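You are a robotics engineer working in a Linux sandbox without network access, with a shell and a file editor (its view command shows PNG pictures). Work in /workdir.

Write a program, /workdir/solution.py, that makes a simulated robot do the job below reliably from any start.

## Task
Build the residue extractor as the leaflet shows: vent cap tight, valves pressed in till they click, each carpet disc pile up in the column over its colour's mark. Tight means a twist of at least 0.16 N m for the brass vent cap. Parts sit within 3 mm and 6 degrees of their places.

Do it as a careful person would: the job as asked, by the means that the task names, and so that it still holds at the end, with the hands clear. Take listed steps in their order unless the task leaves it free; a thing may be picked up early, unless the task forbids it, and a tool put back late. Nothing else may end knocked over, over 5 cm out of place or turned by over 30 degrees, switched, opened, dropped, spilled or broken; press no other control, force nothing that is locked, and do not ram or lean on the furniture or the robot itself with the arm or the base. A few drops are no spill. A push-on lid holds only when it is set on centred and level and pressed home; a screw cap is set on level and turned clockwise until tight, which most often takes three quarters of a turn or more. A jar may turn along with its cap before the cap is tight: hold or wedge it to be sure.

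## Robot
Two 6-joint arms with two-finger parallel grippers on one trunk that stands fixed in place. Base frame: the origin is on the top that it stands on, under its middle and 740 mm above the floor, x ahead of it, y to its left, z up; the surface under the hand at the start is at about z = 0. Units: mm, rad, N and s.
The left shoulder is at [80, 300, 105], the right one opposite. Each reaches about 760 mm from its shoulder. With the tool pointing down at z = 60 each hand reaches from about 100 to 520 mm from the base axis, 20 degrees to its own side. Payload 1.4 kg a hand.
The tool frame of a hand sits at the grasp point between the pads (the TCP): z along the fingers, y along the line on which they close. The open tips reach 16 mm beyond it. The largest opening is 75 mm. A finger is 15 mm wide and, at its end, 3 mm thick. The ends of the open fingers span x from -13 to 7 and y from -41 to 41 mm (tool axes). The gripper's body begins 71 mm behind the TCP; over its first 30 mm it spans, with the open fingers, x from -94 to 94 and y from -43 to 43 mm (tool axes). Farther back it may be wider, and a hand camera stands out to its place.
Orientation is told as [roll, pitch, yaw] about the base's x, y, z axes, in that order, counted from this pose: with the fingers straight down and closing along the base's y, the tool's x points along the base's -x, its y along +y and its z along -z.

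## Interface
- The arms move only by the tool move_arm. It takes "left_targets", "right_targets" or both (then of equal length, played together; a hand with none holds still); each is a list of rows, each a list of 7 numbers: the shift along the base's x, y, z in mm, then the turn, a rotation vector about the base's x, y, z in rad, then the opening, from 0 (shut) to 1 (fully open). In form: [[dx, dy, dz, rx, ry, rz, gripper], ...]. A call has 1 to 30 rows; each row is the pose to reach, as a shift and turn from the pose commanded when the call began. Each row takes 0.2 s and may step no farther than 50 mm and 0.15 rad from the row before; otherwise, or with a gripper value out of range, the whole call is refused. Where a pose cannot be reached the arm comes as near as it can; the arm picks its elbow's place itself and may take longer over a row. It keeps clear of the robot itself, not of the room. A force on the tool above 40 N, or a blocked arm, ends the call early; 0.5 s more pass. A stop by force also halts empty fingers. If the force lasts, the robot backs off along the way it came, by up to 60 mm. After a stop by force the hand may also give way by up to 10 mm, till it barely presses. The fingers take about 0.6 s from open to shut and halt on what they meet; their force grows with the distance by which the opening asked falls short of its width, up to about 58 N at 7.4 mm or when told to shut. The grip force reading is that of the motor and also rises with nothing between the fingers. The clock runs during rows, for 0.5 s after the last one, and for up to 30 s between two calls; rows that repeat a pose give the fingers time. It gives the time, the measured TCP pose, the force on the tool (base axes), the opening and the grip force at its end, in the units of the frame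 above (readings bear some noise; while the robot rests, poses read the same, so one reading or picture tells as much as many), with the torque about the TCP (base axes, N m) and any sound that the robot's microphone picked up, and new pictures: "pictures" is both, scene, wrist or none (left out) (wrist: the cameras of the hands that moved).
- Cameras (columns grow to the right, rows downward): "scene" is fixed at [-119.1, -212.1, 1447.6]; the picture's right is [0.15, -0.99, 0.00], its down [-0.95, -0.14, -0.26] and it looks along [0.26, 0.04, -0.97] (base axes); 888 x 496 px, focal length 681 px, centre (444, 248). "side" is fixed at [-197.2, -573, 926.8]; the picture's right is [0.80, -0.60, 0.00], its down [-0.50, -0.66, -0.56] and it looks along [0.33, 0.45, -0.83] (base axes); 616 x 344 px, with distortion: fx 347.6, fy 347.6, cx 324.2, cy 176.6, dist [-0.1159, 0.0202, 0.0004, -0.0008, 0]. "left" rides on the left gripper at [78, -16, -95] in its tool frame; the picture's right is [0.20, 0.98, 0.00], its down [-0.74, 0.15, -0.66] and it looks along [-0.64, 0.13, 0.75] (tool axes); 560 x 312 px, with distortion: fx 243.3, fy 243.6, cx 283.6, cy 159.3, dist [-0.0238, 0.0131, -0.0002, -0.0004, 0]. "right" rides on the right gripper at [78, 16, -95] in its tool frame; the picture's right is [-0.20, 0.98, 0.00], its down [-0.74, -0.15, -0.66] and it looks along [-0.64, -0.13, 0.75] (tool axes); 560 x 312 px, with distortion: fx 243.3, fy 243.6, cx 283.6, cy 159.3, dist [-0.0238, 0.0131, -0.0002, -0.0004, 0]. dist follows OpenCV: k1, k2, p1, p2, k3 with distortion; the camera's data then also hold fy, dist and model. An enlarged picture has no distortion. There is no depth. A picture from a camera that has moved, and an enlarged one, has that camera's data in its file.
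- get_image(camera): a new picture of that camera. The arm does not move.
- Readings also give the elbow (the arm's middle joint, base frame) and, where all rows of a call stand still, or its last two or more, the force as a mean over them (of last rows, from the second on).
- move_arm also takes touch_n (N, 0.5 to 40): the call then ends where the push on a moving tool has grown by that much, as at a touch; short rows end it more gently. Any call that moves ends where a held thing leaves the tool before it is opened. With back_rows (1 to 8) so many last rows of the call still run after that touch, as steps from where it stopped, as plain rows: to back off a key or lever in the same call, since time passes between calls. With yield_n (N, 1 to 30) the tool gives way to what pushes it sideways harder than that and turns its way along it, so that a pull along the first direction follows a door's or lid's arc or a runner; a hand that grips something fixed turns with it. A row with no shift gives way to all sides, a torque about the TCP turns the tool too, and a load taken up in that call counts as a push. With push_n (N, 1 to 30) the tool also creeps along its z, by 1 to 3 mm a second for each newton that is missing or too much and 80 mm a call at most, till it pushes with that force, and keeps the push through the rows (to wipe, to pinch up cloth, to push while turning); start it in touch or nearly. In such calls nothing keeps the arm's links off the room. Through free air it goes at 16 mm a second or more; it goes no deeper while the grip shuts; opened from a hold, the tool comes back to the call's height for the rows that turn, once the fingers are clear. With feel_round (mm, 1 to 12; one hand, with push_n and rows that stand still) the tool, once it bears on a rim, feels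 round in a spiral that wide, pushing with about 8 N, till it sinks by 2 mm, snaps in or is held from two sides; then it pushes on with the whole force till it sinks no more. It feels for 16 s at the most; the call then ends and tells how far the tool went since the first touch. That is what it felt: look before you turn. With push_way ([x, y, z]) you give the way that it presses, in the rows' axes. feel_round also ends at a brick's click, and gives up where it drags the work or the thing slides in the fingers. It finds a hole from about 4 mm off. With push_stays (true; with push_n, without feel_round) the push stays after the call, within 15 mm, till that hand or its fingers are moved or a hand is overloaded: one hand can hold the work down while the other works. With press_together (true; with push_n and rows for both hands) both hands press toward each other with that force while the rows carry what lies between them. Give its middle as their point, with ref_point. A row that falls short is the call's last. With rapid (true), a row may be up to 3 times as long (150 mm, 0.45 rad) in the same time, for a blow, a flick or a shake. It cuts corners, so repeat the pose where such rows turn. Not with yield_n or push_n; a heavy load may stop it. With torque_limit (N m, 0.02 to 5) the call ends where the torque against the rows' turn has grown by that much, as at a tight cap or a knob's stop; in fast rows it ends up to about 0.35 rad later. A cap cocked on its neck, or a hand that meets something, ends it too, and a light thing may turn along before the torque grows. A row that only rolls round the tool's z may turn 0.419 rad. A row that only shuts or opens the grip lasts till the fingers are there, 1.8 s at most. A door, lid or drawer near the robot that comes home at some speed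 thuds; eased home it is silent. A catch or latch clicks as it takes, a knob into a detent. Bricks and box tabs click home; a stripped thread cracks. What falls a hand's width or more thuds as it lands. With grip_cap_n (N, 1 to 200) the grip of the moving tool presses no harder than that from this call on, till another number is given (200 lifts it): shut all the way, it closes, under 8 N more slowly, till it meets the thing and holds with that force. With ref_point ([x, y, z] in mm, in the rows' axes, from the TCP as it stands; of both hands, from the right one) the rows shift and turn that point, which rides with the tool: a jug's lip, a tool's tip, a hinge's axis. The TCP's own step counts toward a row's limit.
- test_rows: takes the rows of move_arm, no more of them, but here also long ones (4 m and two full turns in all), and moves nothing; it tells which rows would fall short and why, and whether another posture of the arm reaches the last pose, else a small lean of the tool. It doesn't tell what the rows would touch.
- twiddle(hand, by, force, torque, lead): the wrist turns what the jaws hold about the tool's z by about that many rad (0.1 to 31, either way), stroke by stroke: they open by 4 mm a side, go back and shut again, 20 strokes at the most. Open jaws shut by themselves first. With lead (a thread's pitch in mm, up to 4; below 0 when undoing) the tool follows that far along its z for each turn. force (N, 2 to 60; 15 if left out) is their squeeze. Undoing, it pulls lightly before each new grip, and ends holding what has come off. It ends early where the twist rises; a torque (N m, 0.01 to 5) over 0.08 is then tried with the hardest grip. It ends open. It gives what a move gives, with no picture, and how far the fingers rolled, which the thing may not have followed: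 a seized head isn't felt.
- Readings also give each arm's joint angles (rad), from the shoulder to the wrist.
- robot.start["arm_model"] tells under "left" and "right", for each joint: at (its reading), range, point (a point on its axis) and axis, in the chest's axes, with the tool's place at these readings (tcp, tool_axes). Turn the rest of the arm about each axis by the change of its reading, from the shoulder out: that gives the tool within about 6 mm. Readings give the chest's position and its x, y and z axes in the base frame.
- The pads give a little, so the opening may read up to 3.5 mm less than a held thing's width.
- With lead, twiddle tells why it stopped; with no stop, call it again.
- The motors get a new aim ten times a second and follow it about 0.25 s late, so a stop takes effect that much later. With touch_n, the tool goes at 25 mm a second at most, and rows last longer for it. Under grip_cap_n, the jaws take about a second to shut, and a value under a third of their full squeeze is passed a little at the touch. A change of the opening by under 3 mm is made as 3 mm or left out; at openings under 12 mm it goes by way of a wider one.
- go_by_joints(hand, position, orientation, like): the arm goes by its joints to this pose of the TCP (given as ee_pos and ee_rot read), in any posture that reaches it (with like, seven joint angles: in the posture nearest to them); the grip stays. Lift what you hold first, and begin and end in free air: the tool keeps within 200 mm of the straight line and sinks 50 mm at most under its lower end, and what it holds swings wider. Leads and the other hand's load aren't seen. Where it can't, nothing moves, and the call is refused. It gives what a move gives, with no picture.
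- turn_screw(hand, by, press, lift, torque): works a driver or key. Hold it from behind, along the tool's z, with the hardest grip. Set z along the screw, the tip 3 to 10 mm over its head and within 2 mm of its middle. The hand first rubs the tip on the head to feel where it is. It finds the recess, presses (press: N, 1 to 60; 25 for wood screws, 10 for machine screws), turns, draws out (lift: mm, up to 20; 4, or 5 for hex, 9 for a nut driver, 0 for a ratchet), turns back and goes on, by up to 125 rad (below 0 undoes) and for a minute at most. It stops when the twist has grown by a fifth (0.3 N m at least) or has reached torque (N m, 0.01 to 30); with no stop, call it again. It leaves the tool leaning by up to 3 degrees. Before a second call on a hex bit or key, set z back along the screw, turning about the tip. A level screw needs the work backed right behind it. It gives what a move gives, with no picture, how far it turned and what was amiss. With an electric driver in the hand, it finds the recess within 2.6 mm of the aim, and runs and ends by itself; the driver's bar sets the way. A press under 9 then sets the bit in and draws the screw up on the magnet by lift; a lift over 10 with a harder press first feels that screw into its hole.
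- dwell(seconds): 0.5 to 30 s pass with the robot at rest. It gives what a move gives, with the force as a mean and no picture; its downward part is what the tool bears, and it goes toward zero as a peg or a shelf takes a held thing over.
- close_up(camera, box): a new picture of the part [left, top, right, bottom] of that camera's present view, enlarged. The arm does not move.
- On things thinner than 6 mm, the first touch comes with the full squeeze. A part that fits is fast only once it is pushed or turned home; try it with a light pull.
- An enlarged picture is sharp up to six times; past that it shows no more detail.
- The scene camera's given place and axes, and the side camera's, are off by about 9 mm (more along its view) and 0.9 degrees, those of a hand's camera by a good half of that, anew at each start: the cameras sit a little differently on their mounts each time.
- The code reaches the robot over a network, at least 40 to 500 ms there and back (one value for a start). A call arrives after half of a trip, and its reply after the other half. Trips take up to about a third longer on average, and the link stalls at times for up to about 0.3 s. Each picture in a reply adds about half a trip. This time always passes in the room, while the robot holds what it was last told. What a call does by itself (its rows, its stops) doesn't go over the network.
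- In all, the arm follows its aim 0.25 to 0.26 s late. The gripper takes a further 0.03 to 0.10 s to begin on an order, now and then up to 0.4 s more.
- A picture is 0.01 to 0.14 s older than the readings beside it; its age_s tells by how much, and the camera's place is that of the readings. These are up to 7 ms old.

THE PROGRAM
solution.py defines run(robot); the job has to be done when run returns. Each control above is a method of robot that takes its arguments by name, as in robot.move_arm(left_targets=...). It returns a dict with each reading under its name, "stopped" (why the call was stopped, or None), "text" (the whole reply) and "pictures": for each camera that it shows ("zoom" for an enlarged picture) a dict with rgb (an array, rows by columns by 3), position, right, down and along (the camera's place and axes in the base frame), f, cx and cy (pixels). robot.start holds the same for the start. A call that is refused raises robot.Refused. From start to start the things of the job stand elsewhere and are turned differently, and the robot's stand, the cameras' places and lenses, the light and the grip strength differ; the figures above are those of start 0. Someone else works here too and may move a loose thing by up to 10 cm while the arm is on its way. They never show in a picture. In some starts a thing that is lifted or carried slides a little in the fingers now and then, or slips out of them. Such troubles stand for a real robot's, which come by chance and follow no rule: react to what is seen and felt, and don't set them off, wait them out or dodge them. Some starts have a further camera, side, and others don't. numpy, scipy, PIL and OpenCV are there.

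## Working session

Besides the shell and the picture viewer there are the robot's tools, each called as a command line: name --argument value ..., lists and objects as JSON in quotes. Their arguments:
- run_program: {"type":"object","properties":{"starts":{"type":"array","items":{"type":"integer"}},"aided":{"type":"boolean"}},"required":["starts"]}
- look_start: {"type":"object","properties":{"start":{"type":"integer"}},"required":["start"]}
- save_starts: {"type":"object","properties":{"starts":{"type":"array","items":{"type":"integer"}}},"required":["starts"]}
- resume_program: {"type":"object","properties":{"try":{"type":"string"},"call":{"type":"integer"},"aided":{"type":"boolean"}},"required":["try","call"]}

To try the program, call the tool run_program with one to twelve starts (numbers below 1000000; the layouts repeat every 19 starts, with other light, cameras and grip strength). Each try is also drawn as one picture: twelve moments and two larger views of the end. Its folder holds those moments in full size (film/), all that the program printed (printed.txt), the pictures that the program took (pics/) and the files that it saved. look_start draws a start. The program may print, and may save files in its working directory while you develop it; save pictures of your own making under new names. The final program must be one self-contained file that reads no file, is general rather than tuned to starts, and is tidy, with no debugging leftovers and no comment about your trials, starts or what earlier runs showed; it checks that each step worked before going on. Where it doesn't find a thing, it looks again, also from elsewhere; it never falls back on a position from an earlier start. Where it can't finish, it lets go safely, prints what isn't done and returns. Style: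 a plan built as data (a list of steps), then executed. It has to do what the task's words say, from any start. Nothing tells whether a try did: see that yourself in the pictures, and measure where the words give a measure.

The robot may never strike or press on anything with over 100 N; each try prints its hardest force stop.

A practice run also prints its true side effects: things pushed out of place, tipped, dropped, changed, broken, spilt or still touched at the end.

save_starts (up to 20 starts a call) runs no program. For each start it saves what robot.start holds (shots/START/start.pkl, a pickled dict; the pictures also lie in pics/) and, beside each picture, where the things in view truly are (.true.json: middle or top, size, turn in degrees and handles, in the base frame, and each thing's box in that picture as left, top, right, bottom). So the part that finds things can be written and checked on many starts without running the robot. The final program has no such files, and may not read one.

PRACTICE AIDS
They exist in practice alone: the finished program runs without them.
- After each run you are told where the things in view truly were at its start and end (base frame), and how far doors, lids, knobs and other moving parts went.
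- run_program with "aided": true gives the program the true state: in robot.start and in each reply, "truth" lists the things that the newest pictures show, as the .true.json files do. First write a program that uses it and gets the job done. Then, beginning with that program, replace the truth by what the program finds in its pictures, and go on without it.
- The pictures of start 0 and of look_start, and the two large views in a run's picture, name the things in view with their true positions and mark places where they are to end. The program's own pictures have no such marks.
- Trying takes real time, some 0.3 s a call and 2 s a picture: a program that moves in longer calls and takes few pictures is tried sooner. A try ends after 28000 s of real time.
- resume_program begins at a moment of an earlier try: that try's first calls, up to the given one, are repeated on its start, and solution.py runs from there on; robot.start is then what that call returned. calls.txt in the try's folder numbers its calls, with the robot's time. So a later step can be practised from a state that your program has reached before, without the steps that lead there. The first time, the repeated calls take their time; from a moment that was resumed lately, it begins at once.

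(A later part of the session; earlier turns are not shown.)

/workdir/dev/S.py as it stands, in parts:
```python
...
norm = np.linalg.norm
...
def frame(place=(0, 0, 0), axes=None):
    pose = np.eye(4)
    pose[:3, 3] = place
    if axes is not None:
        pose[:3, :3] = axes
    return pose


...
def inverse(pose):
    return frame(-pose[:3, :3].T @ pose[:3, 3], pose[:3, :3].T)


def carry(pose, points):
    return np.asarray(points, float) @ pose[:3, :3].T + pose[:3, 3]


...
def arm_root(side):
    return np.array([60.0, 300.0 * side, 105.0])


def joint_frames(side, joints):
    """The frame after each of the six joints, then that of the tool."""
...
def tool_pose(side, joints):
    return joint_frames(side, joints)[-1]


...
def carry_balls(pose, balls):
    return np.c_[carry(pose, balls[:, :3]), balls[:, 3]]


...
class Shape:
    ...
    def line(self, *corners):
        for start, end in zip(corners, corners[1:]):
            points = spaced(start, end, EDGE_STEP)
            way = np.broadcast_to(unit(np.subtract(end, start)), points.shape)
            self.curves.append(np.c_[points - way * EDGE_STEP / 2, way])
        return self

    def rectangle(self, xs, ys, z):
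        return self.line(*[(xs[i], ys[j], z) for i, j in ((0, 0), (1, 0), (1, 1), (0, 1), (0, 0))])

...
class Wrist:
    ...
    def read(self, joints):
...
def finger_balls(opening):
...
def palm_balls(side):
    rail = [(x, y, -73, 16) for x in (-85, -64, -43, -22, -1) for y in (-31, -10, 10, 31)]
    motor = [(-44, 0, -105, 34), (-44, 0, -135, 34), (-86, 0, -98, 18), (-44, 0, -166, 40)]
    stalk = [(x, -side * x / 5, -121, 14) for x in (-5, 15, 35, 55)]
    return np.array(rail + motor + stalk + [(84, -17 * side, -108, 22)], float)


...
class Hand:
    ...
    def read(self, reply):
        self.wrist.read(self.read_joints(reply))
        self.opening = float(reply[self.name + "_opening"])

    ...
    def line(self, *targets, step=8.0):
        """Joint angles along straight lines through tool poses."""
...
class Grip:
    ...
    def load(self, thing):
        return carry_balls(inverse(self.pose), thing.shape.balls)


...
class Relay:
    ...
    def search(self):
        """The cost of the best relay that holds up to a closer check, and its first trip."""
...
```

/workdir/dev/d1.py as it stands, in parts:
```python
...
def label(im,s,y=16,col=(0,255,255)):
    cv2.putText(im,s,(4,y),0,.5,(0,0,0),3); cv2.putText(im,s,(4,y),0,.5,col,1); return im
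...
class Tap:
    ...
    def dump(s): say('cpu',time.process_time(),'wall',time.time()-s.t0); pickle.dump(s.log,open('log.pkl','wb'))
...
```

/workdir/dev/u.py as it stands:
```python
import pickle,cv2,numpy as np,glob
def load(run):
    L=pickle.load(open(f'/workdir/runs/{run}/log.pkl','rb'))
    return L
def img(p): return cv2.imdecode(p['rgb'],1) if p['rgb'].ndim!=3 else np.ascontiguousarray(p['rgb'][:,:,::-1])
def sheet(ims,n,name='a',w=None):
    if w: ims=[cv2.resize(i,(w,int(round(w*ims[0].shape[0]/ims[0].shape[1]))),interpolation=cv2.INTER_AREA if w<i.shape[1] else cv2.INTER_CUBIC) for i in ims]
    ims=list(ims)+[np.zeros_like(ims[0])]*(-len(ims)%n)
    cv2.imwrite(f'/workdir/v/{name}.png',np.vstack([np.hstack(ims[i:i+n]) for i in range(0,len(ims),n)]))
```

run_program --starts '[0,1,2,3,4,8,9,10]'

```text
start 0: the program ran to its end; ended at 41 s after 336 calls; force stops 0; side effects: none; picture: runs/022_start0/film.png
truly, at the start (base frame, mm): orange vial rack middle [435.0, -8.0, 31.0], turned -83.0 degrees; white extractor lid middle [452.0, -270.0, 21.0], turned -80.0 degrees; collecting vial middle [157.0, -217.0, 28.0], turned -144.0 degrees; filter column middle [489.0, 264.0, 34.0], turned -159.0 degrees; blue carpet disc middle [206.0, -507.0, 7.0], turned -50.0 degrees; collecting vial middle [134.0, -425.0, 28.0], turned 143.0 degrees; filter column middle [402.0, 263.0, 34.0], turned 126.0 degrees; yellow carpet disc middle [401.0, -402.0, 10.0], turned -180.0 degrees; collecting vial middle [139.0, -99.0, 28.0], turned 180.0 degrees; filter column middle [222.0, 36.0, 34.0], turned -166.0 degrees; red carpet disc middle [454.0, -411.0, 7.0], turned -65.0 degrees; collecting vial middle [244.0, -337.0, 28.0], turned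 -111.0 degrees; filter column middle [95.0, 114.0, 34.0], turned 6.0 degrees; green carpet disc middle [420.0, -458.0, 7.0], turned 37.0 degrees; teal flow valve middle [179.0, -35.0, 10.0], turned -144.0 degrees; teal flow valve middle [318.0, 69.0, 10.0], turned -85.0 degrees
truly, at the end (base frame, mm): orange vial rack middle [435.0, -8.0, 31.0], turned -83.0 degrees; white extractor lid middle [452.0, -270.0, 21.0], turned -80.0 degrees; collecting vial middle [157.0, -217.0, 28.0], turned -144.0 degrees; filter column middle [489.0, 264.0, 34.0], turned -159.0 degrees; blue carpet disc middle [206.0, -507.0, 7.0], turned -50.0 degrees; collecting vial middle [134.0, -425.0, 28.0], turned 143.0 degrees; filter column middle [402.0, 263.0, 34.0], turned 126.0 degrees; yellow carpet disc middle [401.0, -402.0, 10.0], turned -180.0 degrees; collecting vial middle [139.0, -99.0, 28.0], turned 180.0 degrees; filter column middle [222.0, 36.0, 34.0], turned -166.0 degrees; red carpet disc middle [454.0, -411.0, 7.0], turned -65.0 degrees; collecting vial middle [244.0, -337.0, 28.0], turned -111.0 degrees; filter column middle [95.0, 114.0, 34.0], turned 6.0 degrees; green carpet disc middle [420.0, -458.0, 7.0], turned 37.0 degrees; teal flow valve middle [179.0, -35.0, 10.0], turned -144.0 degrees; teal flow valve middle [318.0, 69.0, 10.0], turned -85.0 degrees

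start 1: the program ran to its end; ended at 56 s after 336 calls; force stops 0; side effects: none; picture: runs/022_start1/film.png
truly, at the start (base frame, mm): orange vial rack middle [410.0, 114.0, 31.0], turned 180.0 degrees; white extractor lid middle [419.0, -110.0, 21.0], turned 100.0 degrees; collecting vial middle [130.0, -394.0, 28.0], turned 101.0 degrees; filter column middle [158.0, 196.0, 34.0], turned 11.0 degrees; blue carpet disc middle [448.0, -434.0, 7.0], turned 69.0 degrees; collecting vial middle [170.0, -91.0, 28.0], turned 49.0 degrees; filter column middle [379.0, 254.0, 42.0], turned 3.0 degrees; yellow carpet disc middle [134.0, -163.0, 7.0], turned -53.0 degrees; collecting vial middle [287.0, -278.0, 28.0], turned 35.0 degrees; filter column middle [290.0, 343.0, 34.0], turned 121.0 degrees; red carpet disc middle [143.0, -348.0, 7.0], turned -48.0 degrees; collecting vial middle [456.0, -343.0, 28.0], turned 161.0 degrees; filter column middle [432.0, 38.0, 34.0], turned 137.0 degrees; green carpet disc middle [433.0, -243.0, 7.0], turned -98.0 degrees; teal flow valve middle [149.0, 14.0, 10.0], turned 5.0 degrees; teal flow valve middle [161.0, 267.0, 10.0], turned 85.0 degrees
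truly, at the end (base frame, mm): orange vial rack middle [410.0, 114.0, 31.0], turned 180.0 degrees; white extractor lid middle [419.0, -110.0, 21.0], turned 100.0 degrees; collecting vial middle [130.0, -394.0, 28.0], turned 101.0 degrees; filter column middle [158.0, 196.0, 34.0], turned 11.0 degrees; blue carpet disc middle [448.0, -434.0, 7.0], turned 69.0 degrees; collecting vial middle [170.0, -91.0, 28.0], turned 49.0 degrees; filter column middle [379.0, 254.0, 42.0], turned 3.0 degrees; yellow carpet disc middle [134.0, -163.0, 7.0], turned -53.0 degrees; collecting vial middle [287.0, -278.0, 28.0], turned 35.0 degrees; filter column middle [290.0, 343.0, 34.0], turned 121.0 degrees; red carpet disc middle [143.0, -348.0, 7.0], turned -48.0 degrees; collecting vial middle [456.0, -343.0, 28.0], turned 161.0 degrees; filter column middle [432.0, 38.0, 34.0], turned 137.0 degrees; green carpet disc middle [433.0, -243.0, 7.0], turned -98.0 degrees; teal flow valve middle [149.0, 14.0, 10.0], turned 5.0 degrees; teal flow valve middle [161.0, 267.0, 10.0], turned 85.0 degrees

start 2: the program ran to its end; ended at 46 s after 336 calls; force stops 0; side effects: none; picture: runs/022_start2/film.png
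truly, at the start (base frame, mm): orange vial rack middle [410.0, -238.0, 31.0], turned 82.0 degrees; white extractor lid middle [237.0, -538.0, 21.0], turned 179.0 degrees; collecting vial middle [188.0, -310.0, 28.0], turned -87.0 degrees; filter column middle [139.0, -23.0, 34.0], turned 78.0 degrees; blue carpet disc middle [186.0, -720.0, 7.0], turned 176.0 degrees; collecting vial middle [122.0, -234.0, 28.0], turned 43.0 degrees; filter column middle [140.0, -133.0, 34.0], turned -167.0 degrees; yellow carpet disc middle [362.0, -465.0, 7.0], turned 147.0 degrees; collecting vial middle [98.0, -640.0, 28.0], turned -83.0 degrees; filter column middle [315.0, 72.0, 34.0], turned -168.0 degrees; red carpet disc middle [487.0, -557.0, 7.0], turned -175.0 degrees; collecting vial middle [276.0, -683.0, 28.0], turned -32.0 degrees; filter column middle [479.0, 22.0, 34.0], turned -60.0 degrees; green carpet disc middle [446.0, -417.0, 7.0], turned 75.0 degrees; teal flow valve middle [199.0, -72.0, 11.0], turned -90.0 degrees; teal flow valve middle [110.0, 41.0, 10.0], turned 119.0 degrees
truly, at the end (base frame, mm): orange vial rack middle [410.0, -238.0, 31.0], turned 82.0 degrees; white extractor lid middle [237.0, -538.0, 21.0], turned 179.0 degrees; collecting vial middle [188.0, -310.0, 28.0], turned -87.0 degrees; filter column middle [139.0, -23.0, 34.0], turned 78.0 degrees; blue carpet disc middle [186.0, -720.0, 7.0], turned 176.0 degrees; collecting vial middle [122.0, -234.0, 28.0], turned 43.0 degrees; filter column middle [140.0, -133.0, 34.0], turned -167.0 degrees; yellow carpet disc middle [362.0, -465.0, 7.0], turned 147.0 degrees; collecting vial middle [98.0, -640.0, 28.0], turned -83.0 degrees; filter column middle [315.0, 72.0, 34.0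], turned -168.0 degrees; red carpet disc middle [487.0, -557.0, 7.0], turned -175.0 degrees; collecting vial middle [276.0, -683.0, 28.0], turned -32.0 degrees; filter column middle [479.0, 22.0, 34.0], turned -60.0 degrees; green carpet disc middle [446.0, -417.0, 7.0], turned 75.0 degrees; teal flow valve middle [199.0, -72.0, 11.0], turned -90.0 degrees; teal flow valve middle [110.0, 41.0, 10.0], turned 119.0 degrees

start 3: the program ran to its end; ended at 92 s after 336 calls; force stops 0; side effects: none; picture: runs/022_start3/film.png
truly, at the start (base frame, mm): orange vial rack middle [378.0, -32.0, 31.0], turned -90.0 degrees; white extractor lid middle [425.0, -286.0, 21.0], turned -97.0 degrees; collecting vial middle [508.0, -495.0, 28.0], turned -108.0 degrees; filter column middle [230.0, 280.0, 34.0], turned -66.0 degrees; blue carpet disc middle [410.0, -442.0, 7.0], turned 85.0 degrees; collecting vial middle [121.0, -144.0, 28.0], turned -136.0 degrees; filter column middle [450.0, 74.0, 34.0], turned -19.0 degrees; yellow carpet disc middle [161.0, -423.0, 7.0], turned 132.0 degrees; collecting vial middle [503.0, -447.0, 28.0], turned 130.0 degrees; filter column middle [87.0, -2.0, 34.0], turned 123.0 degrees; red carpet disc middle [147.0, -471.0, 7.0], turned -155.0 degrees; collecting vial middle [444.0, -122.0, 28.0], turned 71.0 degrees; filter column middle [212.0, 118.0, 42.0], turned 98.0 degrees; green carpet disc middle [202.0, -393.0, 7.0], turned 66.0 degrees; teal flow valve middle [308.0, 259.0, 10.0], turned 128.0 degrees; teal flow valve middle [134.0, 201.0, 10.0], turned -168.0 degrees
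truly, at the end (base frame, mm): orange vial rack middle [378.0, -32.0, 31.0], turned -90.0 degrees; white extractor lid middle [425.0, -286.0, 21.0], turned -97.0 degrees; collecting vial middle [508.0, -495.0, 28.0], turned -108.0 degrees; filter column middle [230.0, 280.0, 34.0], turned -66.0 degrees; blue carpet disc middle [410.0, -442.0, 7.0], turned 85.0 degrees; collecting vial middle [121.0, -144.0, 28.0], turned -136.0 degrees; filter column middle [450.0, 74.0, 34.0], turned -19.0 degrees; yellow carpet disc middle [161.0, -423.0, 7.0], turned 132.0 degrees; collecting vial middle [503.0, -447.0, 28.0], turned 130.0 degrees; filter column middle [87.0, -2.0, 34.0], turned 123.0 degrees; red carpet disc middle [147.0, -471.0, 7.0], turned -155.0 degrees; collecting vial middle [444.0, -122.0, 28.0], turned 71.0 degrees; filter column middle [212.0, 118.0, 42.0], turned 98.0 degrees; green carpet disc middle [202.0, -393.0, 7.0], turned 66.0 degrees; teal flow valve middle [308.0, 259.0, 10.0], turned 128.0 degrees; teal flow valve middle [134.0, 201.0, 10.0], turned -168.0 degrees

start 4: the program ran to its end; ended at 36 s after 336 calls; force stops 0; side effects: none; picture: runs/022_start4/film.png
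truly, at the start (base frame, mm): orange vial rack middle [390.0, -235.0, 31.0], turned 91.0 degrees; white extractor lid middle [444.0, -455.0, 21.0], turned -88.0 degrees; collecting vial middle [433.0, -589.0, 28.0], turned 156.0 degrees; filter column middle [241.0, 100.0, 34.0], turned -69.0 degrees; blue carpet disc middle [440.0, -677.0, 7.0], turned -137.0 degrees; collecting vial middle [186.0, -192.0, 28.0], turned -115.0 degrees; filter column middle [439.0, 115.0, 34.0], turned -64.0 degrees; yellow carpet disc middle [143.0, -383.0, 7.0], turned 173.0 degrees; collecting vial middle [135.0, -487.0, 28.0], turned -156.0 degrees; filter column middle [93.0, -140.0, 11.0], turned 169.0 degrees; red carpet disc middle [235.0, -702.0, 7.0], turned -155.0 degrees; collecting vial middle [141.0, -293.0, 28.0], turned -168.0 degrees; filter column middle [176.0, 7.0, 11.0], turned -144.0 degrees; green carpet disc middle [374.0, -449.0, 7.0], turned 113.0 degrees; teal flow valve middle [457.0, -86.0, 10.0], turned -116.0 degrees; teal flow valve middle [135.0, -57.0, 10.0], turned 62.0 degrees
truly, at the end (base frame, mm): orange vial rack middle [390.0, -235.0, 31.0], turned 91.0 degrees; white extractor lid middle [444.0, -455.0, 21.0], turned -88.0 degrees; collecting vial middle [433.0, -589.0, 28.0], turned 156.0 degrees; filter column middle [241.0, 100.0, 34.0], turned -69.0 degrees; blue carpet disc middle [440.0, -677.0, 7.0], turned -137.0 degrees; collecting vial middle [186.0, -192.0, 28.0], turned -115.0 degrees; filter column middle [439.0, 115.0, 34.0], turned -64.0 degrees; yellow carpet disc middle [143.0, -383.0, 7.0], turned 173.0 degrees; collecting vial middle [135.0, -487.0, 28.0], turned -156.0 degrees; filter column middle [93.0, -140.0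, 11.0], turned 169.0 degrees; red carpet disc middle [235.0, -702.0, 7.0], turned -155.0 degrees; collecting vial middle [141.0, -293.0, 28.0], turned -168.0 degrees; filter column middle [176.0, 7.0, 11.0], turned -144.0 degrees; green carpet disc middle [374.0, -449.0, 7.0], turned 113.0 degrees; teal flow valve middle [457.0, -86.0, 10.0], turned -116.0 degrees; teal flow valve middle [135.0, -57.0, 10.0], turned 62.0 degrees

start 8: the program ran to its end; ended at 64 s after 336 calls; force stops 0; side effects: none; picture: runs/022_start8/film.png
truly, at the start (base frame, mm): orange vial rack middle [437.0, -26.0, 31.0], turned -93.0 degrees; white extractor lid middle [435.0, -255.0, 21.0], turned -90.0 degrees; collecting vial middle [133.0, 16.0, 28.0], turned 56.0 degrees; filter column middle [187.0, 57.0, 34.0], turned -22.0 degrees; blue carpet disc middle [409.0, -479.0, 7.0], turned 37.0 degrees; collecting vial middle [540.0, -438.0, 28.0], turned 14.0 degrees; filter column middle [317.0, 61.0, 34.0], turned -161.0 degrees; yellow carpet disc middle [134.0, -286.0, 7.0], turned 165.0 degrees; collecting vial middle [368.0, -182.0, 28.0], turned -164.0 degrees; filter column middle [126.0, 202.0, 34.0], turned 21.0 degrees; red carpet disc middle [162.0, -401.0, 7.0], turned -133.0 degrees; collecting vial middle [248.0, -326.0, 28.0], turned -26.0 degrees; filter column middle [508.0, 131.0, 34.0], turned -87.0 degrees; green carpet disc middle [197.0, -213.0, 7.0], turned 5.0 degrees; teal flow valve middle [373.0, -57.0, 10.0], turned 178.0 degrees; teal flow valve middle [546.0, 240.0, 10.0], turned -49.0 degrees
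truly, at the end (base frame, mm): orange vial rack middle [437.0, -26.0, 31.0], turned -93.0 degrees; white extractor lid middle [435.0, -255.0, 21.0], turned -90.0 degrees; collecting vial middle [133.0, 16.0, 28.0], turned 56.0 degrees; filter column middle [187.0, 57.0, 34.0], turned -22.0 degrees; blue carpet disc middle [409.0, -479.0, 7.0], turned 37.0 degrees; collecting vial middle [540.0, -438.0, 28.0], turned 14.0 degrees; filter column middle [317.0, 61.0, 34.0], turned -161.0 degrees; yellow carpet disc middle [134.0, -286.0, 7.0], turned 165.0 degrees; collecting vial middle [368.0, -182.0, 28.0], turned -164.0 degrees; filter column middle [126.0, 202.0, 34.0], turned 21.0 degrees; red carpet disc middle [162.0, -401.0, 7.0], turned -133.0 degrees; collecting vial middle [248.0, -326.0, 28.0], turned -26.0 degrees; filter column middle [508.0, 131.0, 34.0], turned -87.0 degrees; green carpet disc middle [197.0, -213.0, 7.0], turned 5.0 degrees; teal flow valve middle [373.0, -57.0, 10.0], turned 178.0 degrees; teal flow valve middle [546.0, 240.0, 10.0], turned -49.0 degrees

start 9: the program ran to its end; ended at 145 s after 336 calls; force stops 0; side effects: none; picture: runs/022_start9/film.png
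truly, at the start (base frame, mm): orange vial rack middle [432.0, -15.0, 31.0], turned -89.0 degrees; white extractor lid middle [457.0, -232.0, 21.0], turned -91.0 degrees; collecting vial middle [121.0, -482.0, 28.0], turned 124.0 degrees; filter column middle [179.0, 11.0, 34.0], turned -163.0 degrees; blue carpet disc middle [388.0, -386.0, 10.0], turned 128.0 degrees; collecting vial middle [287.0, -330.0, 28.0], turned 164.0 degrees; filter column middle [424.0, 269.0, 34.0], turned 172.0 degrees; yellow carpet disc middle [329.0, -371.0, 11.0], turned 111.0 degrees; collecting vial middle [158.0, -93.0, 28.0], turned -88.0 degrees; filter column middle [257.0, 53.0, 34.0], turned 78.0 degrees; red carpet disc middle [199.0, -341.0, 7.0], turned 65.0 degrees; collecting vial middle [510.0, -376.0, 28.0], turned -65.0 degrees; filter column middle [175.0, -44.0, 34.0], turned 156.0 degrees; green carpet disc middle [262.0, -474.0, 7.0], turned 156.0 degrees; teal flow valve middle [466.0, 159.0, 10.0], turned 62.0 degrees; teal flow valve middle [106.0, 7.0, 10.0], turned 129.0 degrees
truly, at the end (base frame, mm): orange vial rack middle [432.0, -15.0, 31.0], turned -89.0 degrees; white extractor lid middle [457.0, -232.0, 21.0], turned -91.0 degrees; collecting vial middle [121.0, -482.0, 28.0], turned 124.0 degrees; filter column middle [179.0, 11.0, 34.0], turned -163.0 degrees; blue carpet disc middle [388.0, -386.0, 10.0], turned 128.0 degrees; collecting vial middle [287.0, -330.0, 28.0], turned 164.0 degrees; filter column middle [424.0, 269.0, 34.0], turned 172.0 degrees; yellow carpet disc middle [329.0, -371.0, 11.0], turned 111.0 degrees; collecting vial middle [158.0, -93.0, 28.0], turned -88.0 degrees; filter column middle [257.0, 53.0, 34.0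], turned 78.0 degrees; red carpet disc middle [199.0, -341.0, 7.0], turned 65.0 degrees; collecting vial middle [510.0, -376.0, 28.0], turned -65.0 degrees; filter column middle [175.0, -44.0, 34.0], turned 156.0 degrees; green carpet disc middle [262.0, -474.0, 7.0], turned 156.0 degrees; teal flow valve middle [466.0, 159.0, 10.0], turned 62.0 degrees; teal flow valve middle [106.0, 7.0, 10.0], turned 129.0 degrees

start 10: the program ran to its end; ended at 81 s after 336 calls; force stops 0; side effects: none; picture: runs/022_start10/film.png
truly, at the start (base frame, mm): orange vial rack middle [442.0, -125.0, 31.0], turned -92.0 degrees; white extractor lid middle [399.0, -394.0, 21.0], turned -91.0 degrees; collecting vial middle [137.0, -106.0, 28.0], turned 62.0 degrees; filter column middle [367.0, -47.0, 34.0], turned -162.0 degrees; blue carpet disc middle [256.0, -437.0, 7.0], turned 112.0 degrees; collecting vial middle [84.0, -559.0, 28.0], turned -135.0 degrees; filter column middle [344.0, 196.0, 34.0], turned -109.0 degrees; yellow carpet disc middle [207.0, -599.0, 7.0], turned 64.0 degrees; collecting vial middle [311.0, -598.0, 28.0], turned 70.0 degrees; filter column middle [64.0, -79.0, 34.0], turned 68.0 degrees; red carpet disc middle [146.0, -364.0, 7.0], turned -116.0 degrees; collecting vial middle [124.0, -131.0, 11.0], turned -92.0 degrees; filter column middle [181.0, -52.0, 34.0], turned -66.0 degrees; green carpet disc middle [453.0, -556.0, 7.0], turned -73.0 degrees; teal flow valve middle [463.0, 33.0, 10.0], turned 99.0 degrees; teal flow valve middle [371.0, -175.0, 10.0], turned 98.0 degrees
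truly, at the end (base frame, mm): orange vial rack middle [442.0, -125.0, 31.0], turned -92.0 degrees; white extractor lid middle [399.0, -394.0, 21.0], turned -91.0 degrees; collecting vial middle [137.0, -106.0, 28.0], turned 62.0 degrees; filter column middle [367.0, -47.0, 34.0], turned -162.0 degrees; blue carpet disc middle [256.0, -437.0, 7.0], turned 112.0 degrees; collecting vial middle [84.0, -559.0, 28.0], turned -135.0 degrees; filter column middle [344.0, 196.0, 34.0], turned -109.0 degrees; yellow carpet disc middle [207.0, -599.0, 7.0], turned 64.0 degrees; collecting vial middle [311.0, -598.0, 28.0], turned 70.0 degrees; filter column middle [64.0, -79.0, 34.0], turned 68.0 degrees; red carpet disc middle [146.0, -364.0, 7.0], turned -116.0 degrees; collecting vial middle [124.0, -131.0, 11.0], turned -92.0 degrees; filter column middle [181.0, -52.0, 34.0], turned -66.0 degrees; green carpet disc middle [453.0, -556.0, 7.0], turned -73.0 degrees; teal flow valve middle [463.0, 33.0, 10.0], turned 99.0 degrees; teal flow valve middle [371.0, -175.0, 10.0], turned 98.0 degrees
```

```bash
cd /workdir/dev; cat > t67.py <<'E'
from d1 import *
import re,collections
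B=[];G=[];cnt=collections.Counter()
for s in (0,1,2,3,4,8,9,10):
    for qs,t,op,lq in pickle.load(open(f'/workdir/runs/022_start{s}/probe.pkl','rb')):
        if t.startswith('every'): G+=[(s,q,op) for q in qs[7::3]]; cnt[s,'free']+=1; continue
        m=re.search(r'\(row (\d+): ([^;]*); short by ([\d.]+) mm and ([\d.]+)',t)
        if not m: cnt[s,t[:60]]+=1; continue
        k=int(m[1])
        if k<=8: cnt[s,'early']+=1; continue
        cnt[s,m[2][-10:]]+=1
        step=norm(tool_pose(-1,qs[k-1])[:3,3]-tool_pose(-1,qs[k-2])[:3,3]); sh=float(m[3])
        if 'meet' in m[2]:
            B.append((s,qs[k-1],qs[k-2],sh,float(m[4]),op,m[2],lq)); G+=[(s,q,op) for q in qs[7:k-2][::-3]]
print(cnt); print(np.percentile([b[3] for b in B],[0,10,50,90,100]),np.percentile([b[4] for b in B],[0,10,50,90,100]))
pickle.dump((B,G),open('gb3.pkl','wb'))
E
python t67.py
```

```text
Counter({(1, "bot's body"): 261, (4, "bot's body"): 261, (2, "bot's body"): 257, (3, "bot's body"): 257, (0, "bot's body"): 254, (9, "bot's body"): 174, (8, "bot's body"): 166, (10, "bot's body"): 161, (10, 'early'): 115, (8, 'early'): 73, (9, 'early'): 72, (9, ' other arm'): 68, (8, ' other arm'): 64, (2, 'early'): 61, (0, 'early'): 60, (3, 'early'): 59, (4, 'early'): 56, (10, 'free'): 54, (1, 'early'): 48, (8, 'free'): 27, (1, 'free'): 21, (0, 'free'): 16, (9, 'free'): 16, (3, 'free'): 14, (4, 'free'): 13, (2, 'free'): 12})
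[ 3.  4.  6.  8. 10.] [0.   0.   0.   0.   0.02]
```

```bash
cd /workdir/dev; cat > t68.py <<'E'
from d1 import *
from scipy.optimize import least_squares
import sys
np.set_printoptions(precision=1)
B,G=pickle.load(open('gb3.pkl','rb')); B=[b for b in B if b[0]<8]
FR=np.array([joint_frames(-1,b[1]) for b in B]); Y=-np.array([b[3] for b in B]); OP=np.array([b[5] for b in B]); T=FR[:,-1]
F0=frame(arm_root(-1))
REL=[np.linalg.inv(F0)@T,np.linalg.inv(FR[:,0])@T,np.linalg.inv(FR[:,1])@T]
def model(p,parts=False):
    o=p[:12]; H=p[12:].reshape(-1,4)
    c=[np.einsum('nij,kj->nki',R[:,:3,:3],H[:,:3])+R[:,None,:3,3] for R in REL]
    r=np.hypot(c[0][...,0],c[0][...,1])
    d0=np.hypot(r,c[0][...,2]-np.clip(c[0][...,2],-200,o[0]))-o[1]
    d1=norm(c[1]-np.stack([0*r+o[2],np.clip(c[1][...,1],-abs(o[3]),abs(o[3])),0*r+o[4]],-1),axis=2)-o[5]
    d2=norm(c[2]-np.stack([0*r+o[6],np.clip(c[2][...,1],-abs(o[7]),abs(o[7])),np.clip(c[2][...,2],o[8],264)],-1),axis=2)-o[9]
    D=np.stack([d0,d1,d2],-1)-H[:,3,None]
    if parts: return D
    return D.reshape(len(D),-1).min(1)
def fit(seed,N=12):
    rng=np.random.default_rng(seed)
    H=np.array([(0,0,0,25),(-15,0,-30,35),(0,25,-40,25),(0,-25,-40,25),(-44,0,-105,34),(-80,25,-73,20),(-80,-25,-73,20),(0,30,-73,20),(0,-30,-73,20),(84,17,-108,22),(45,9,-121,14),(-44,0,-160,40)],float)[:N]+rng.normal(0,6,(N,4))
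    p=np.r_[-60,40,20,10,0,40,0,5,40,35,0,0,H.ravel()]
    r=least_squares(lambda p:np.r_[model(p)-Y,(p-p0)*.01] if (p0:=np.r_[-60,40,20,10,0,40,0,5,40,35,0,0,H.ravel()]) is not None else 0,p,loss='soft_l1',f_scale=2,max_nfev=60)
    return r.cost,r.x
if __name__=='__main__':
    from multiprocessing import Pool
    R=sorted(Pool(2).map(fit,range(6)),key=lambda r:r[0]); print([round(r[0]) for r in R]); p=R[0][1]; e=model(p)-Y
    print(np.percentile(e,[1,10,25,50,75,90,99])); print(p[:10]); D=model(p,True); k=D.reshape(len(D),-1).argmin(1); C=np.bincount(k,minlength=D[0].size).reshape(-1,3)
    for h,c in zip(p[12:].reshape(-1,4),C): print(h,c)
    for op in (14,30,44): print(op,np.percentile(e[(OP==op)&(k//3<4)],[10,50,90]))
    pickle.dump(p,open('gb3p.pkl','wb'))
E
time OMP_NUM_THREADS=1 python t68.py
```

```text
[6683, 7555, 8403, 8601, 9910, 10626]
[-12.3  -6.4  -3.1  -0.1   2.8   6.1  14.8]
[-78.1 -64.2 102.4  27.6  23.8  15.2 115.6  -0.1  25.9  19.8]
[ 57.8 -59.5  31.8  82.9] [22 26  0]
[-16.7  -4.6 -65.8   0. ] [ 0 55  8]
[  1.2  26.6 -75.6   0.4] [ 0 23 30]
[-32.   -7.  -96.7   4.3] [ 0 73 40]
[ -32.1    4.8 -136.9    1.3] [ 0 29 74]
[ -66.6    6.9 -113.9    5.5] [ 0 33 22]
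[-68.   -4.8 -75.6   3.1] [ 0 36  1]
[ -31.6   46.7 -118.8    6.6] [ 0 63 39]
[ -10.1  -43.3 -127.1    4.8] [ 0 49 96]
[  10.5    6.9 -155.1    6.8] [  0  20 384]
[ -28.7    0.6 -166.2    0.2] [  0  13 113]
[ -43.2  -13.  -209.9    5.8] [ 0  3 38]
14 [-4.6  0.6  6.2]
30 [-6.5 -0.2  4.9]
44 [-6.4 -0.   6.2]
real	0m55.511s
user	1m44.043s
sys	0m3.260s
```

```bash
cd /workdir/dev; cat > t69.py <<'E'
from d1 import *
B,G=pickle.load(open('gb3.pkl','rb'))
P=palm_balls(-1); ims=[]
for sel,fi in ((lambda s:s<8,0),(lambda s:s<8,1)):
  row=[]
  for name in ('fing','rail','motor','cam'):
    im=np.zeros((480,440,3),np.uint8); 
    for s,q,op in G:
        if not sel(s): continue
        fr=joint_frames(-1,q); b={'fing':finger_balls(round(op))[::2],'rail':P[:20],'motor':P[20:24],'cam':P[24:]}[name]
        c=carry_balls(inverse(fr[fi])@fr[-1],b); c=c[np.abs(c[:,1])<c[:,3]]
        for x,y,z,r in c: cv2.circle(im,(int(120+x*1.5),int((300 if fi==0 else 420)-z*1.5)),int(np.sqrt(r*r-y*y)*1.5+1),(200,200,200),-1)
    z0=300 if fi==0 else 420
    for x in range(-40,200,20): cv2.line(im,(int(120+x*1.5),0),(int(120+x*1.5),480),(0,0,255) if x%100==0 else (120,60,0),1)
    for z in range(-100,300,50): cv2.line(im,(0,int(z0-z*1.5)),(440,int(z0-z*1.5)),(0,0,255) if z==0 else (120,60,0),1)
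    row.append(label(im,f'{name} frame {fi}'))
  ims.append(np.hstack(row))
cv2.imwrite('/workdir/v/a.png',np.vstack(ims))
E
python t69.py
```

```text
(no output)
```

View /workdir/v/a.png

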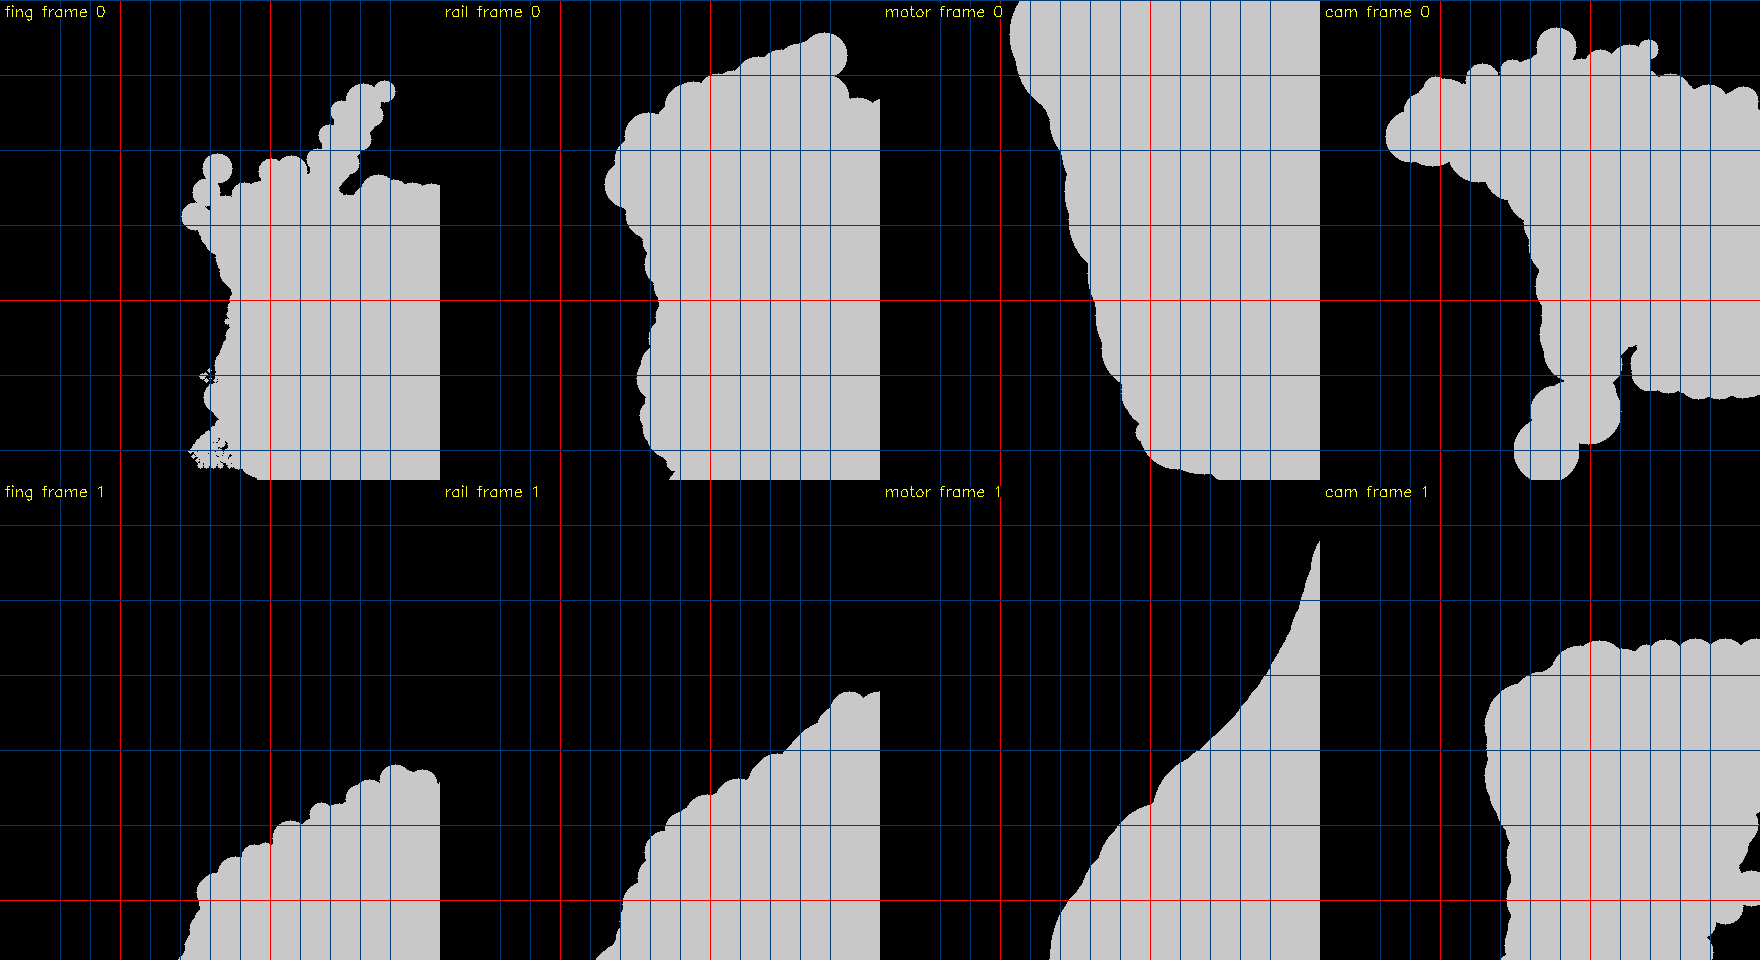

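```bash
cd /workdir/dev; cat > t70.py <<'E'
from d1 import *
from scipy.optimize import least_squares
np.set_printoptions(precision=1)
B,G=pickle.load(open('gb3.pkl','rb')); B=[b for b in B if b[0]<8]
FR=np.array([joint_frames(-1,b[1]) for b in B]); Y=-np.array([b[3] for b in B]); OP=np.array([b[5] for b in B]); T=FR[:,-1]
P=palm_balls(-1); HB=np.array([np.vstack([finger_balls(round(o)),P]) for o in OP]); nf=len(finger_balls(30))
grp=np.r_[np.zeros(nf,int),np.ones(20,int),np.full(4,2),np.full(4,3),4]
def rel(F): R=np.linalg.inv(F)@T; return np.einsum('nij,nkj->nki',R[:,:3,:3],HB[...,:3])+R[:,None,:3,3]
c0,c1,c2=rel(frame(arm_root(-1))),rel(FR[:,0]),rel(FR[:,1])
def box(c,h): d=np.abs(c)-h; return norm(np.maximum(d,0),axis=-1)+np.minimum(d.max(-1),0)
def model(p):
    d0=box(c0-[0,0,-105],np.array([p[0],p[0],p[1]]))-p[2]
    d1=box(c1-[p[3],0,p[4]],np.array([0,p[5],0]))-p[6]
    d2=box(c2-[p[7],0,132],np.array([0,p[8],132]))-np.interp(c2[...,2],[0,50,110],p[9:12])
    m=np.r_[p[12],0,p[13:16]][grp]+(grp==0)*p[16]*HB[...,2]/50
    return np.stack([d0,d1,d2],-1)-(HB[...,3]+m)[...,None]
p0=np.array([10,50,40,20,0,10,45,0,5,45,42,32,8,0,0,0,0.])
r=least_squares(lambda p:np.r_[model(p).min((1,2))-Y,(p-p0)*.05],p0,loss='soft_l1',f_scale=2,max_nfev=40); p=r.x; D=model(p); e=D.min((1,2))-Y
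print(r.cost,p); print(np.percentile(e,[1,10,25,50,75,90,99])); k=D.reshape(len(D),-1).argmin(1)
for g in range(5):
    for o in range(3):
        s=(grp[k//3]==g)&(k%3==o)
        if s.sum()>3: print('fing rail motor stalk cam'.split()[g],o,s.sum(),np.percentile(e[s],[2,10,50,90,98]))
s=(grp[k//3]==0); hb=HB[np.arange(len(k)),k//3]
for op in (14,30,44): print(op,np.percentile(e[s&(OP==op)],[10,50,90]))
for z in np.unique(hb[s,2]): print(z,(s&(hb[:,2]==z)).sum(),np.percentile(e[s&(hb[:,2]==z)],[10,50,90]))
E
time OMP_NUM_THREADS=1 python t70.py
```

```text
4316.319027305339 [-24.7  50.   55.3 123.3 -36.9 102.   -4.8  -7.1  -3.8  52.   46.   35.7  10.3 -13.5   8.7   0.1   5. ]
[-6.3 -3.7 -2.  -0.1  2.1  4.6 14.7]
fing 1 459 [-4.9 -3.3 -0.2  4.2 11.8]
fing 2 161 [-4.4 -2.9  0.2  3.4  6.1]
rail 1 260 [-5.2 -3.8  0.2  5.4 13.5]
rail 2 114 [-5.7 -4.5 -0.6  5.2  9.2]
motor 1 26 [-6.  -4.6 -0.1  6.2 10.5]
stalk 1 15 [-9.2 -8.   1.6 11.1 14.4]
stalk 2 12 [-8.9 -8.3 -0.9 12.2 13.1]
cam 1 4 [-8.2 -6.6 -1.4  2.4  3.4]
cam 2 235 [-5.1 -3.5  0.2  3.3 10.1]
14 [-3.5 -0.6  4.2]
30 [-3.1 -0.   3.3]
44 [-3.2  0.2  4.7]
-50.0 213 [-3.6 -0.1  4.5]
-38.0 118 [-3.1 -0.3  3.1]
-28.0 80 [-3.6 -0.   3.2]
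-19.0 86 [-3.4 -0.1  4.5]
-12.0 45 [-2.4  0.5  4.1]
-6.0 35 [-1.6  0.9  2.4]
-1.0 25 [-3.  -0.6  3.7]
3.5 9 [-3.4 -2.5 -0. ]
7.5 4 [-2.   0.   6.7]
11.0 1 [-3.3 -3.3 -3.3]
14.0 7 [-1.5 -0.9 18.2]
real	0m23.471s
user	0m21.576s
sys	0m1.883s
```

```bash
cd /workdir/dev; sed -i 's/,p0,loss=/,p0,bounds=(p0-[10,30,20,15,15,10,15,10,5,15,15,15,10,10,10,10,8],p0+[30,30,20,15,15,25,15,10,20,15,15,15,15,10,10,10,8]),loss=/' t70.py; time OMP_NUM_THREADS=1 python t70.py
```

```text
22181.804045568475 [ 33.4  22.9  20.   35.   -8.2   8.7  39.2   7.4  12.6  38.6  36.4  30.2   4.6 -10.   -1.2  -7.    7.6]
[-16.6  -9.1  -4.9  -0.3  10.5  26.1  46.2]
fing 0 85 [-27.2 -18.9  -0.6  30.9  44.9]
fing 1 230 [-7.2 -5.3 -0.5 30.9 48.1]
fing 2 7 [-0.5 -0.1  1.   2.2  2.6]
rail 0 36 [-15.3 -12.1  -0.9  32.7  40.2]
rail 1 447 [-14.5 -11.5   0.1  31.1  41.8]
rail 2 46 [-10.5  -8.5  -2.2   8.4  14.8]
motor 1 6 [-5.  -4.4 -1.9 22.3 39.8]
stalk 1 10 [-2.  -1.8  2.2 14.4 29.9]
stalk 2 4 [-7.4 -7.2 -6.2 -4.2 -3.7]
cam 1 38 [-6.3 -4.9 -1.9  2.3 11.4]
cam 2 379 [-9.6 -6.3  0.3 15.8 30.7]
14 [-6.9  0.5 38.6]
30 [-8.6 -0.5 34.9]
44 [-7.3 -0.6 19.8]
-50.0 32 [-2.5  0.5 14.2]
-38.0 65 [-3.9 -0.9 17. ]
-28.0 61 [-3.9 -0.6 15.4]
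-19.0 40 [-5.  -0.6 29.6]
-12.0 4 [-11.   -6.2  -2.8]
-6.0 12 [-7.  -4.6 20.6]
-1.0 8 [-6.2  7.4 34.8]
3.5 5 [-8.2 42.2 46.4]
7.5 9 [-10.2  16.8  40.3]
11.0 4 [-10.4  -2.8  32.3]
14.0 82 [-19.2   0.5  42.8]
real	0m19.215s
user	0m17.766s
sys	0m1.440s
```

```bash
cd /workdir/dev; cat >> t70.py <<'E'
im=np.full((700,1500,3),255,np.uint8)
low=np.array([c[np.argmin(c[:,2])] for c in c0]); tip=np.array([carry(t,[0,0,14]) for t in T])-arm_root(-1)*[1,1,0]
for t,x,b in zip(tip,e,B):
    col=(0,0,255) if x>15 else (0,160,255) if x>7 else (255,0,0) if x<-7 else (150,150,150)
    if t[2]<32: cv2.circle(im,(int(380-t[1]*2),int(450-t[0]*2)),3,col,-1)
    else: cv2.circle(im,(int(1120-t[1]*2),int(450-t[0]*2)),3,col,-1)
for x in (380,1120): cv2.rectangle(im,(x-200,450-70),(x+200,450+70),(0,0,0))
cv2.imwrite('/workdir/v/a.png',im)
print([(round(t[2]),b[1].round(1).tolist()) for t,x,b in zip(tip,e,B) if x>15 and t[2]>32][:8])
E
OMP_NUM_THREADS=1 python t70.py | tail -1
```

```text
[(54, [0.6, 0.4, 2.5, 1.3, -0.8, 0.3]), (55, [0.5, -0.1, 2.4, 1.3, -0.3, 0.6]), (32, [1.4, 0.2, 2.2, 1.4, -0.3, -1.3]), (47, [-1.4, -0.1, 2.2, 1.3, 0.1, 0.6]), (36, [1.5, -0.4, 2.4, 1.2, 0.1, -0.6]), (35, [-1.4, 0.3, 2.1, 1.4, -0.1, -0.8]), (32, [-0.6, 0.0, 2.4, 1.2, 0.3, -0.6]), (44, [-2.0, 0.6, 2.1, 1.5, -0.4, 0.2])]
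```

View /workdir/v/a.png

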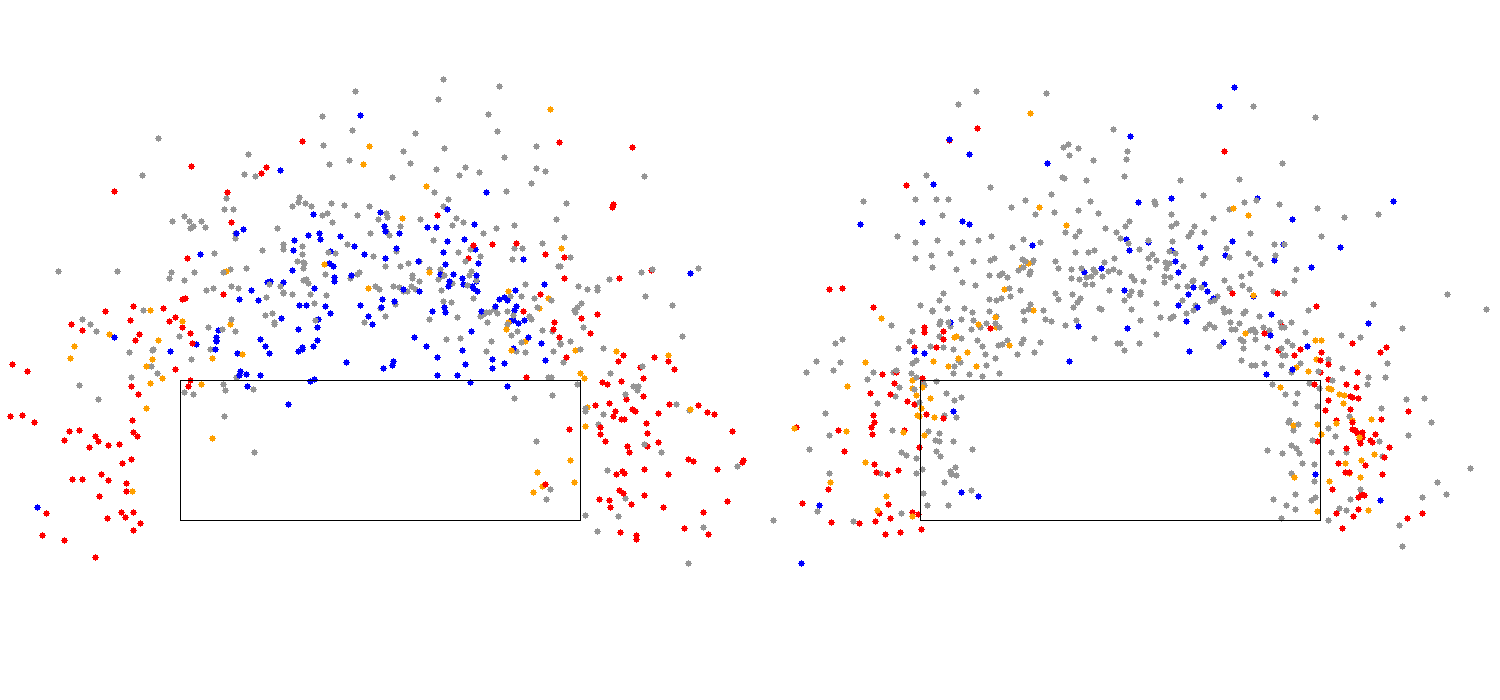

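```bash
cd /workdir/dev; python - <<'E'
s=open('t70.py').read()
s=s[:s.index('im=np.full')]
s=s.replace("    d0=box(c0-[0,0,-105],np.array([p[0],p[0],p[1]]))-p[2]\n","""    z=c0[...,2]+105; ay=np.abs(c0[...,1]); n=np.array([p[1],100-p[17]])/np.hypot(p[1],100-p[17])
    t=np.clip(((ay-100)*(p[17]-100)+z*p[1])/((p[17]-100)**2+p[1]**2),0,1); side=np.hypot(ay-100-t*(p[17]-100),z-t*p[1]); side=np.where(ay<p[17],z-p[1],np.where((ay-100)*n[0]+z*n[1]>0,side,-side))
    d=np.stack([np.abs(c0[...,0])-p[0],side],-1); d0=norm(np.maximum(d,0),axis=-1)+np.minimum(d.max(-1),0)-p[2]
""")
s=s.replace("p0=np.array([10,50,40,20,0,10,45,0,5,45,42,32,8,0,0,0,0.])","p0=np.array([35,57,10,20,0,10,45,0,5,45,42,32,8,0,0,0,0.,30])").replace("[10,30,20,15,15,10,15,10,5,15,15,15,10,10,10,10,8]","[10,30,20,15,15,10,15,10,5,15,15,15,10,10,10,10,8,30]").replace("[30,30,20,15,15,25,15,10,20,15,15,15,15,10,10,10,8]","[30,30,20,15,15,25,15,10,20,15,15,15,15,10,10,10,8,30]")
open('t70.py','w').write(s)
E
OMP_NUM_THREADS=1 python t70.py
```

```text
9098.929975812822 [25.  82.1 13.2 22.9 -8.5  7.  39.5 -4.8  0.  47.8 43.3 32.   4.7 -0.4  1.1  0.2 -3.1 60. ]
[-22.9  -7.9  -3.1   0.1   2.9   7.2  17.1]
fing 0 605 [-23.3 -12.3   0.1  11.2  17. ]
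fing 1 54 [-4.4 -2.5 -0.2  2.9  5.2]
fing 2 117 [-6.  -3.7  0.1  2.8  4.5]
rail 0 60 [-12.9  -8.    0.3   4.9  13.9]
rail 1 87 [-6.4 -4.7 -0.   4.1  6.1]
rail 2 45 [-4.8 -3.4 -0.2  3.9  4.4]
motor 2 14 [-3.1 -2.5  0.2  2.2  4.1]
cam 0 13 [-15.9 -11.    0.1   3.9  25.4]
cam 1 8 [-3.8 -3.7 -0.7  1.7  1.8]
cam 2 280 [-6.  -3.7  0.1  4.   6.6]
14 [-11.1   1.   12.4]
30 [-10.1   0.1   9.4]
44 [-13.1  -0.9   9.3]
-50.0 258 [-4.9 -0.1  5. ]
-38.0 63 [-4.5  0.6  3.9]
-28.0 40 [-6.1 -0.8  6.9]
-19.0 26 [-9.2  1.1 10.4]
-12.0 7 [-0.5  2.6  4.5]
-6.0 11 [-7.9 -1.  11. ]
-1.0 16 [-7.6  2.2 15.3]
3.5 17 [-15.3   2.8  10.6]
7.5 19 [-6.7  3.9  9.8]
11.0 17 [-12.2  -1.7   6.2]
14.0 302 [-15.3  -0.3  13. ]
```

```bash
cd /workdir/dev; cat > t71.py <<'E'
from d1 import *
B,G=pickle.load(open('gb3.pkl','rb'))
C=[]
for s,q,op in G:
    if s==10: continue
    c=carry_balls(tool_pose(-1,q),np.vstack([finger_balls(round(op)),palm_balls(-1)])); c[:,:2]-=arm_root(-1 if s<8 else 1)[:2]; C+=[c,c*[1,-1,1,1]]
C=np.vstack(C); ims=[]
for z in (0,10,25,40,55,70,85,100):
    im=np.zeros((330,600,3),np.uint8); rr=C[:,3]**2-(C[:,2]-z)**2
    for p,q in zip(C[rr>0],np.sqrt(rr[rr>0])): cv2.circle(im,(int(300-p[1]*2),int(240-p[0]*2)),int(q*2+1),(200,200,200),-1)
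    for x in range(-40,121,20): cv2.line(im,(0,240-2*x),(600,240-2*x),(0,0,255) if x==0 else (120,60,0))
    for y in range(-140,141,20): cv2.line(im,(300-2*y,0),(300-2*y,330),(0,0,255) if y%100==0 else (120,60,0))
    ims.append(label(im,str(z)))
sheet(ims,3,'a',w=600)
E
python t71.py
```

```text
(no output)
```

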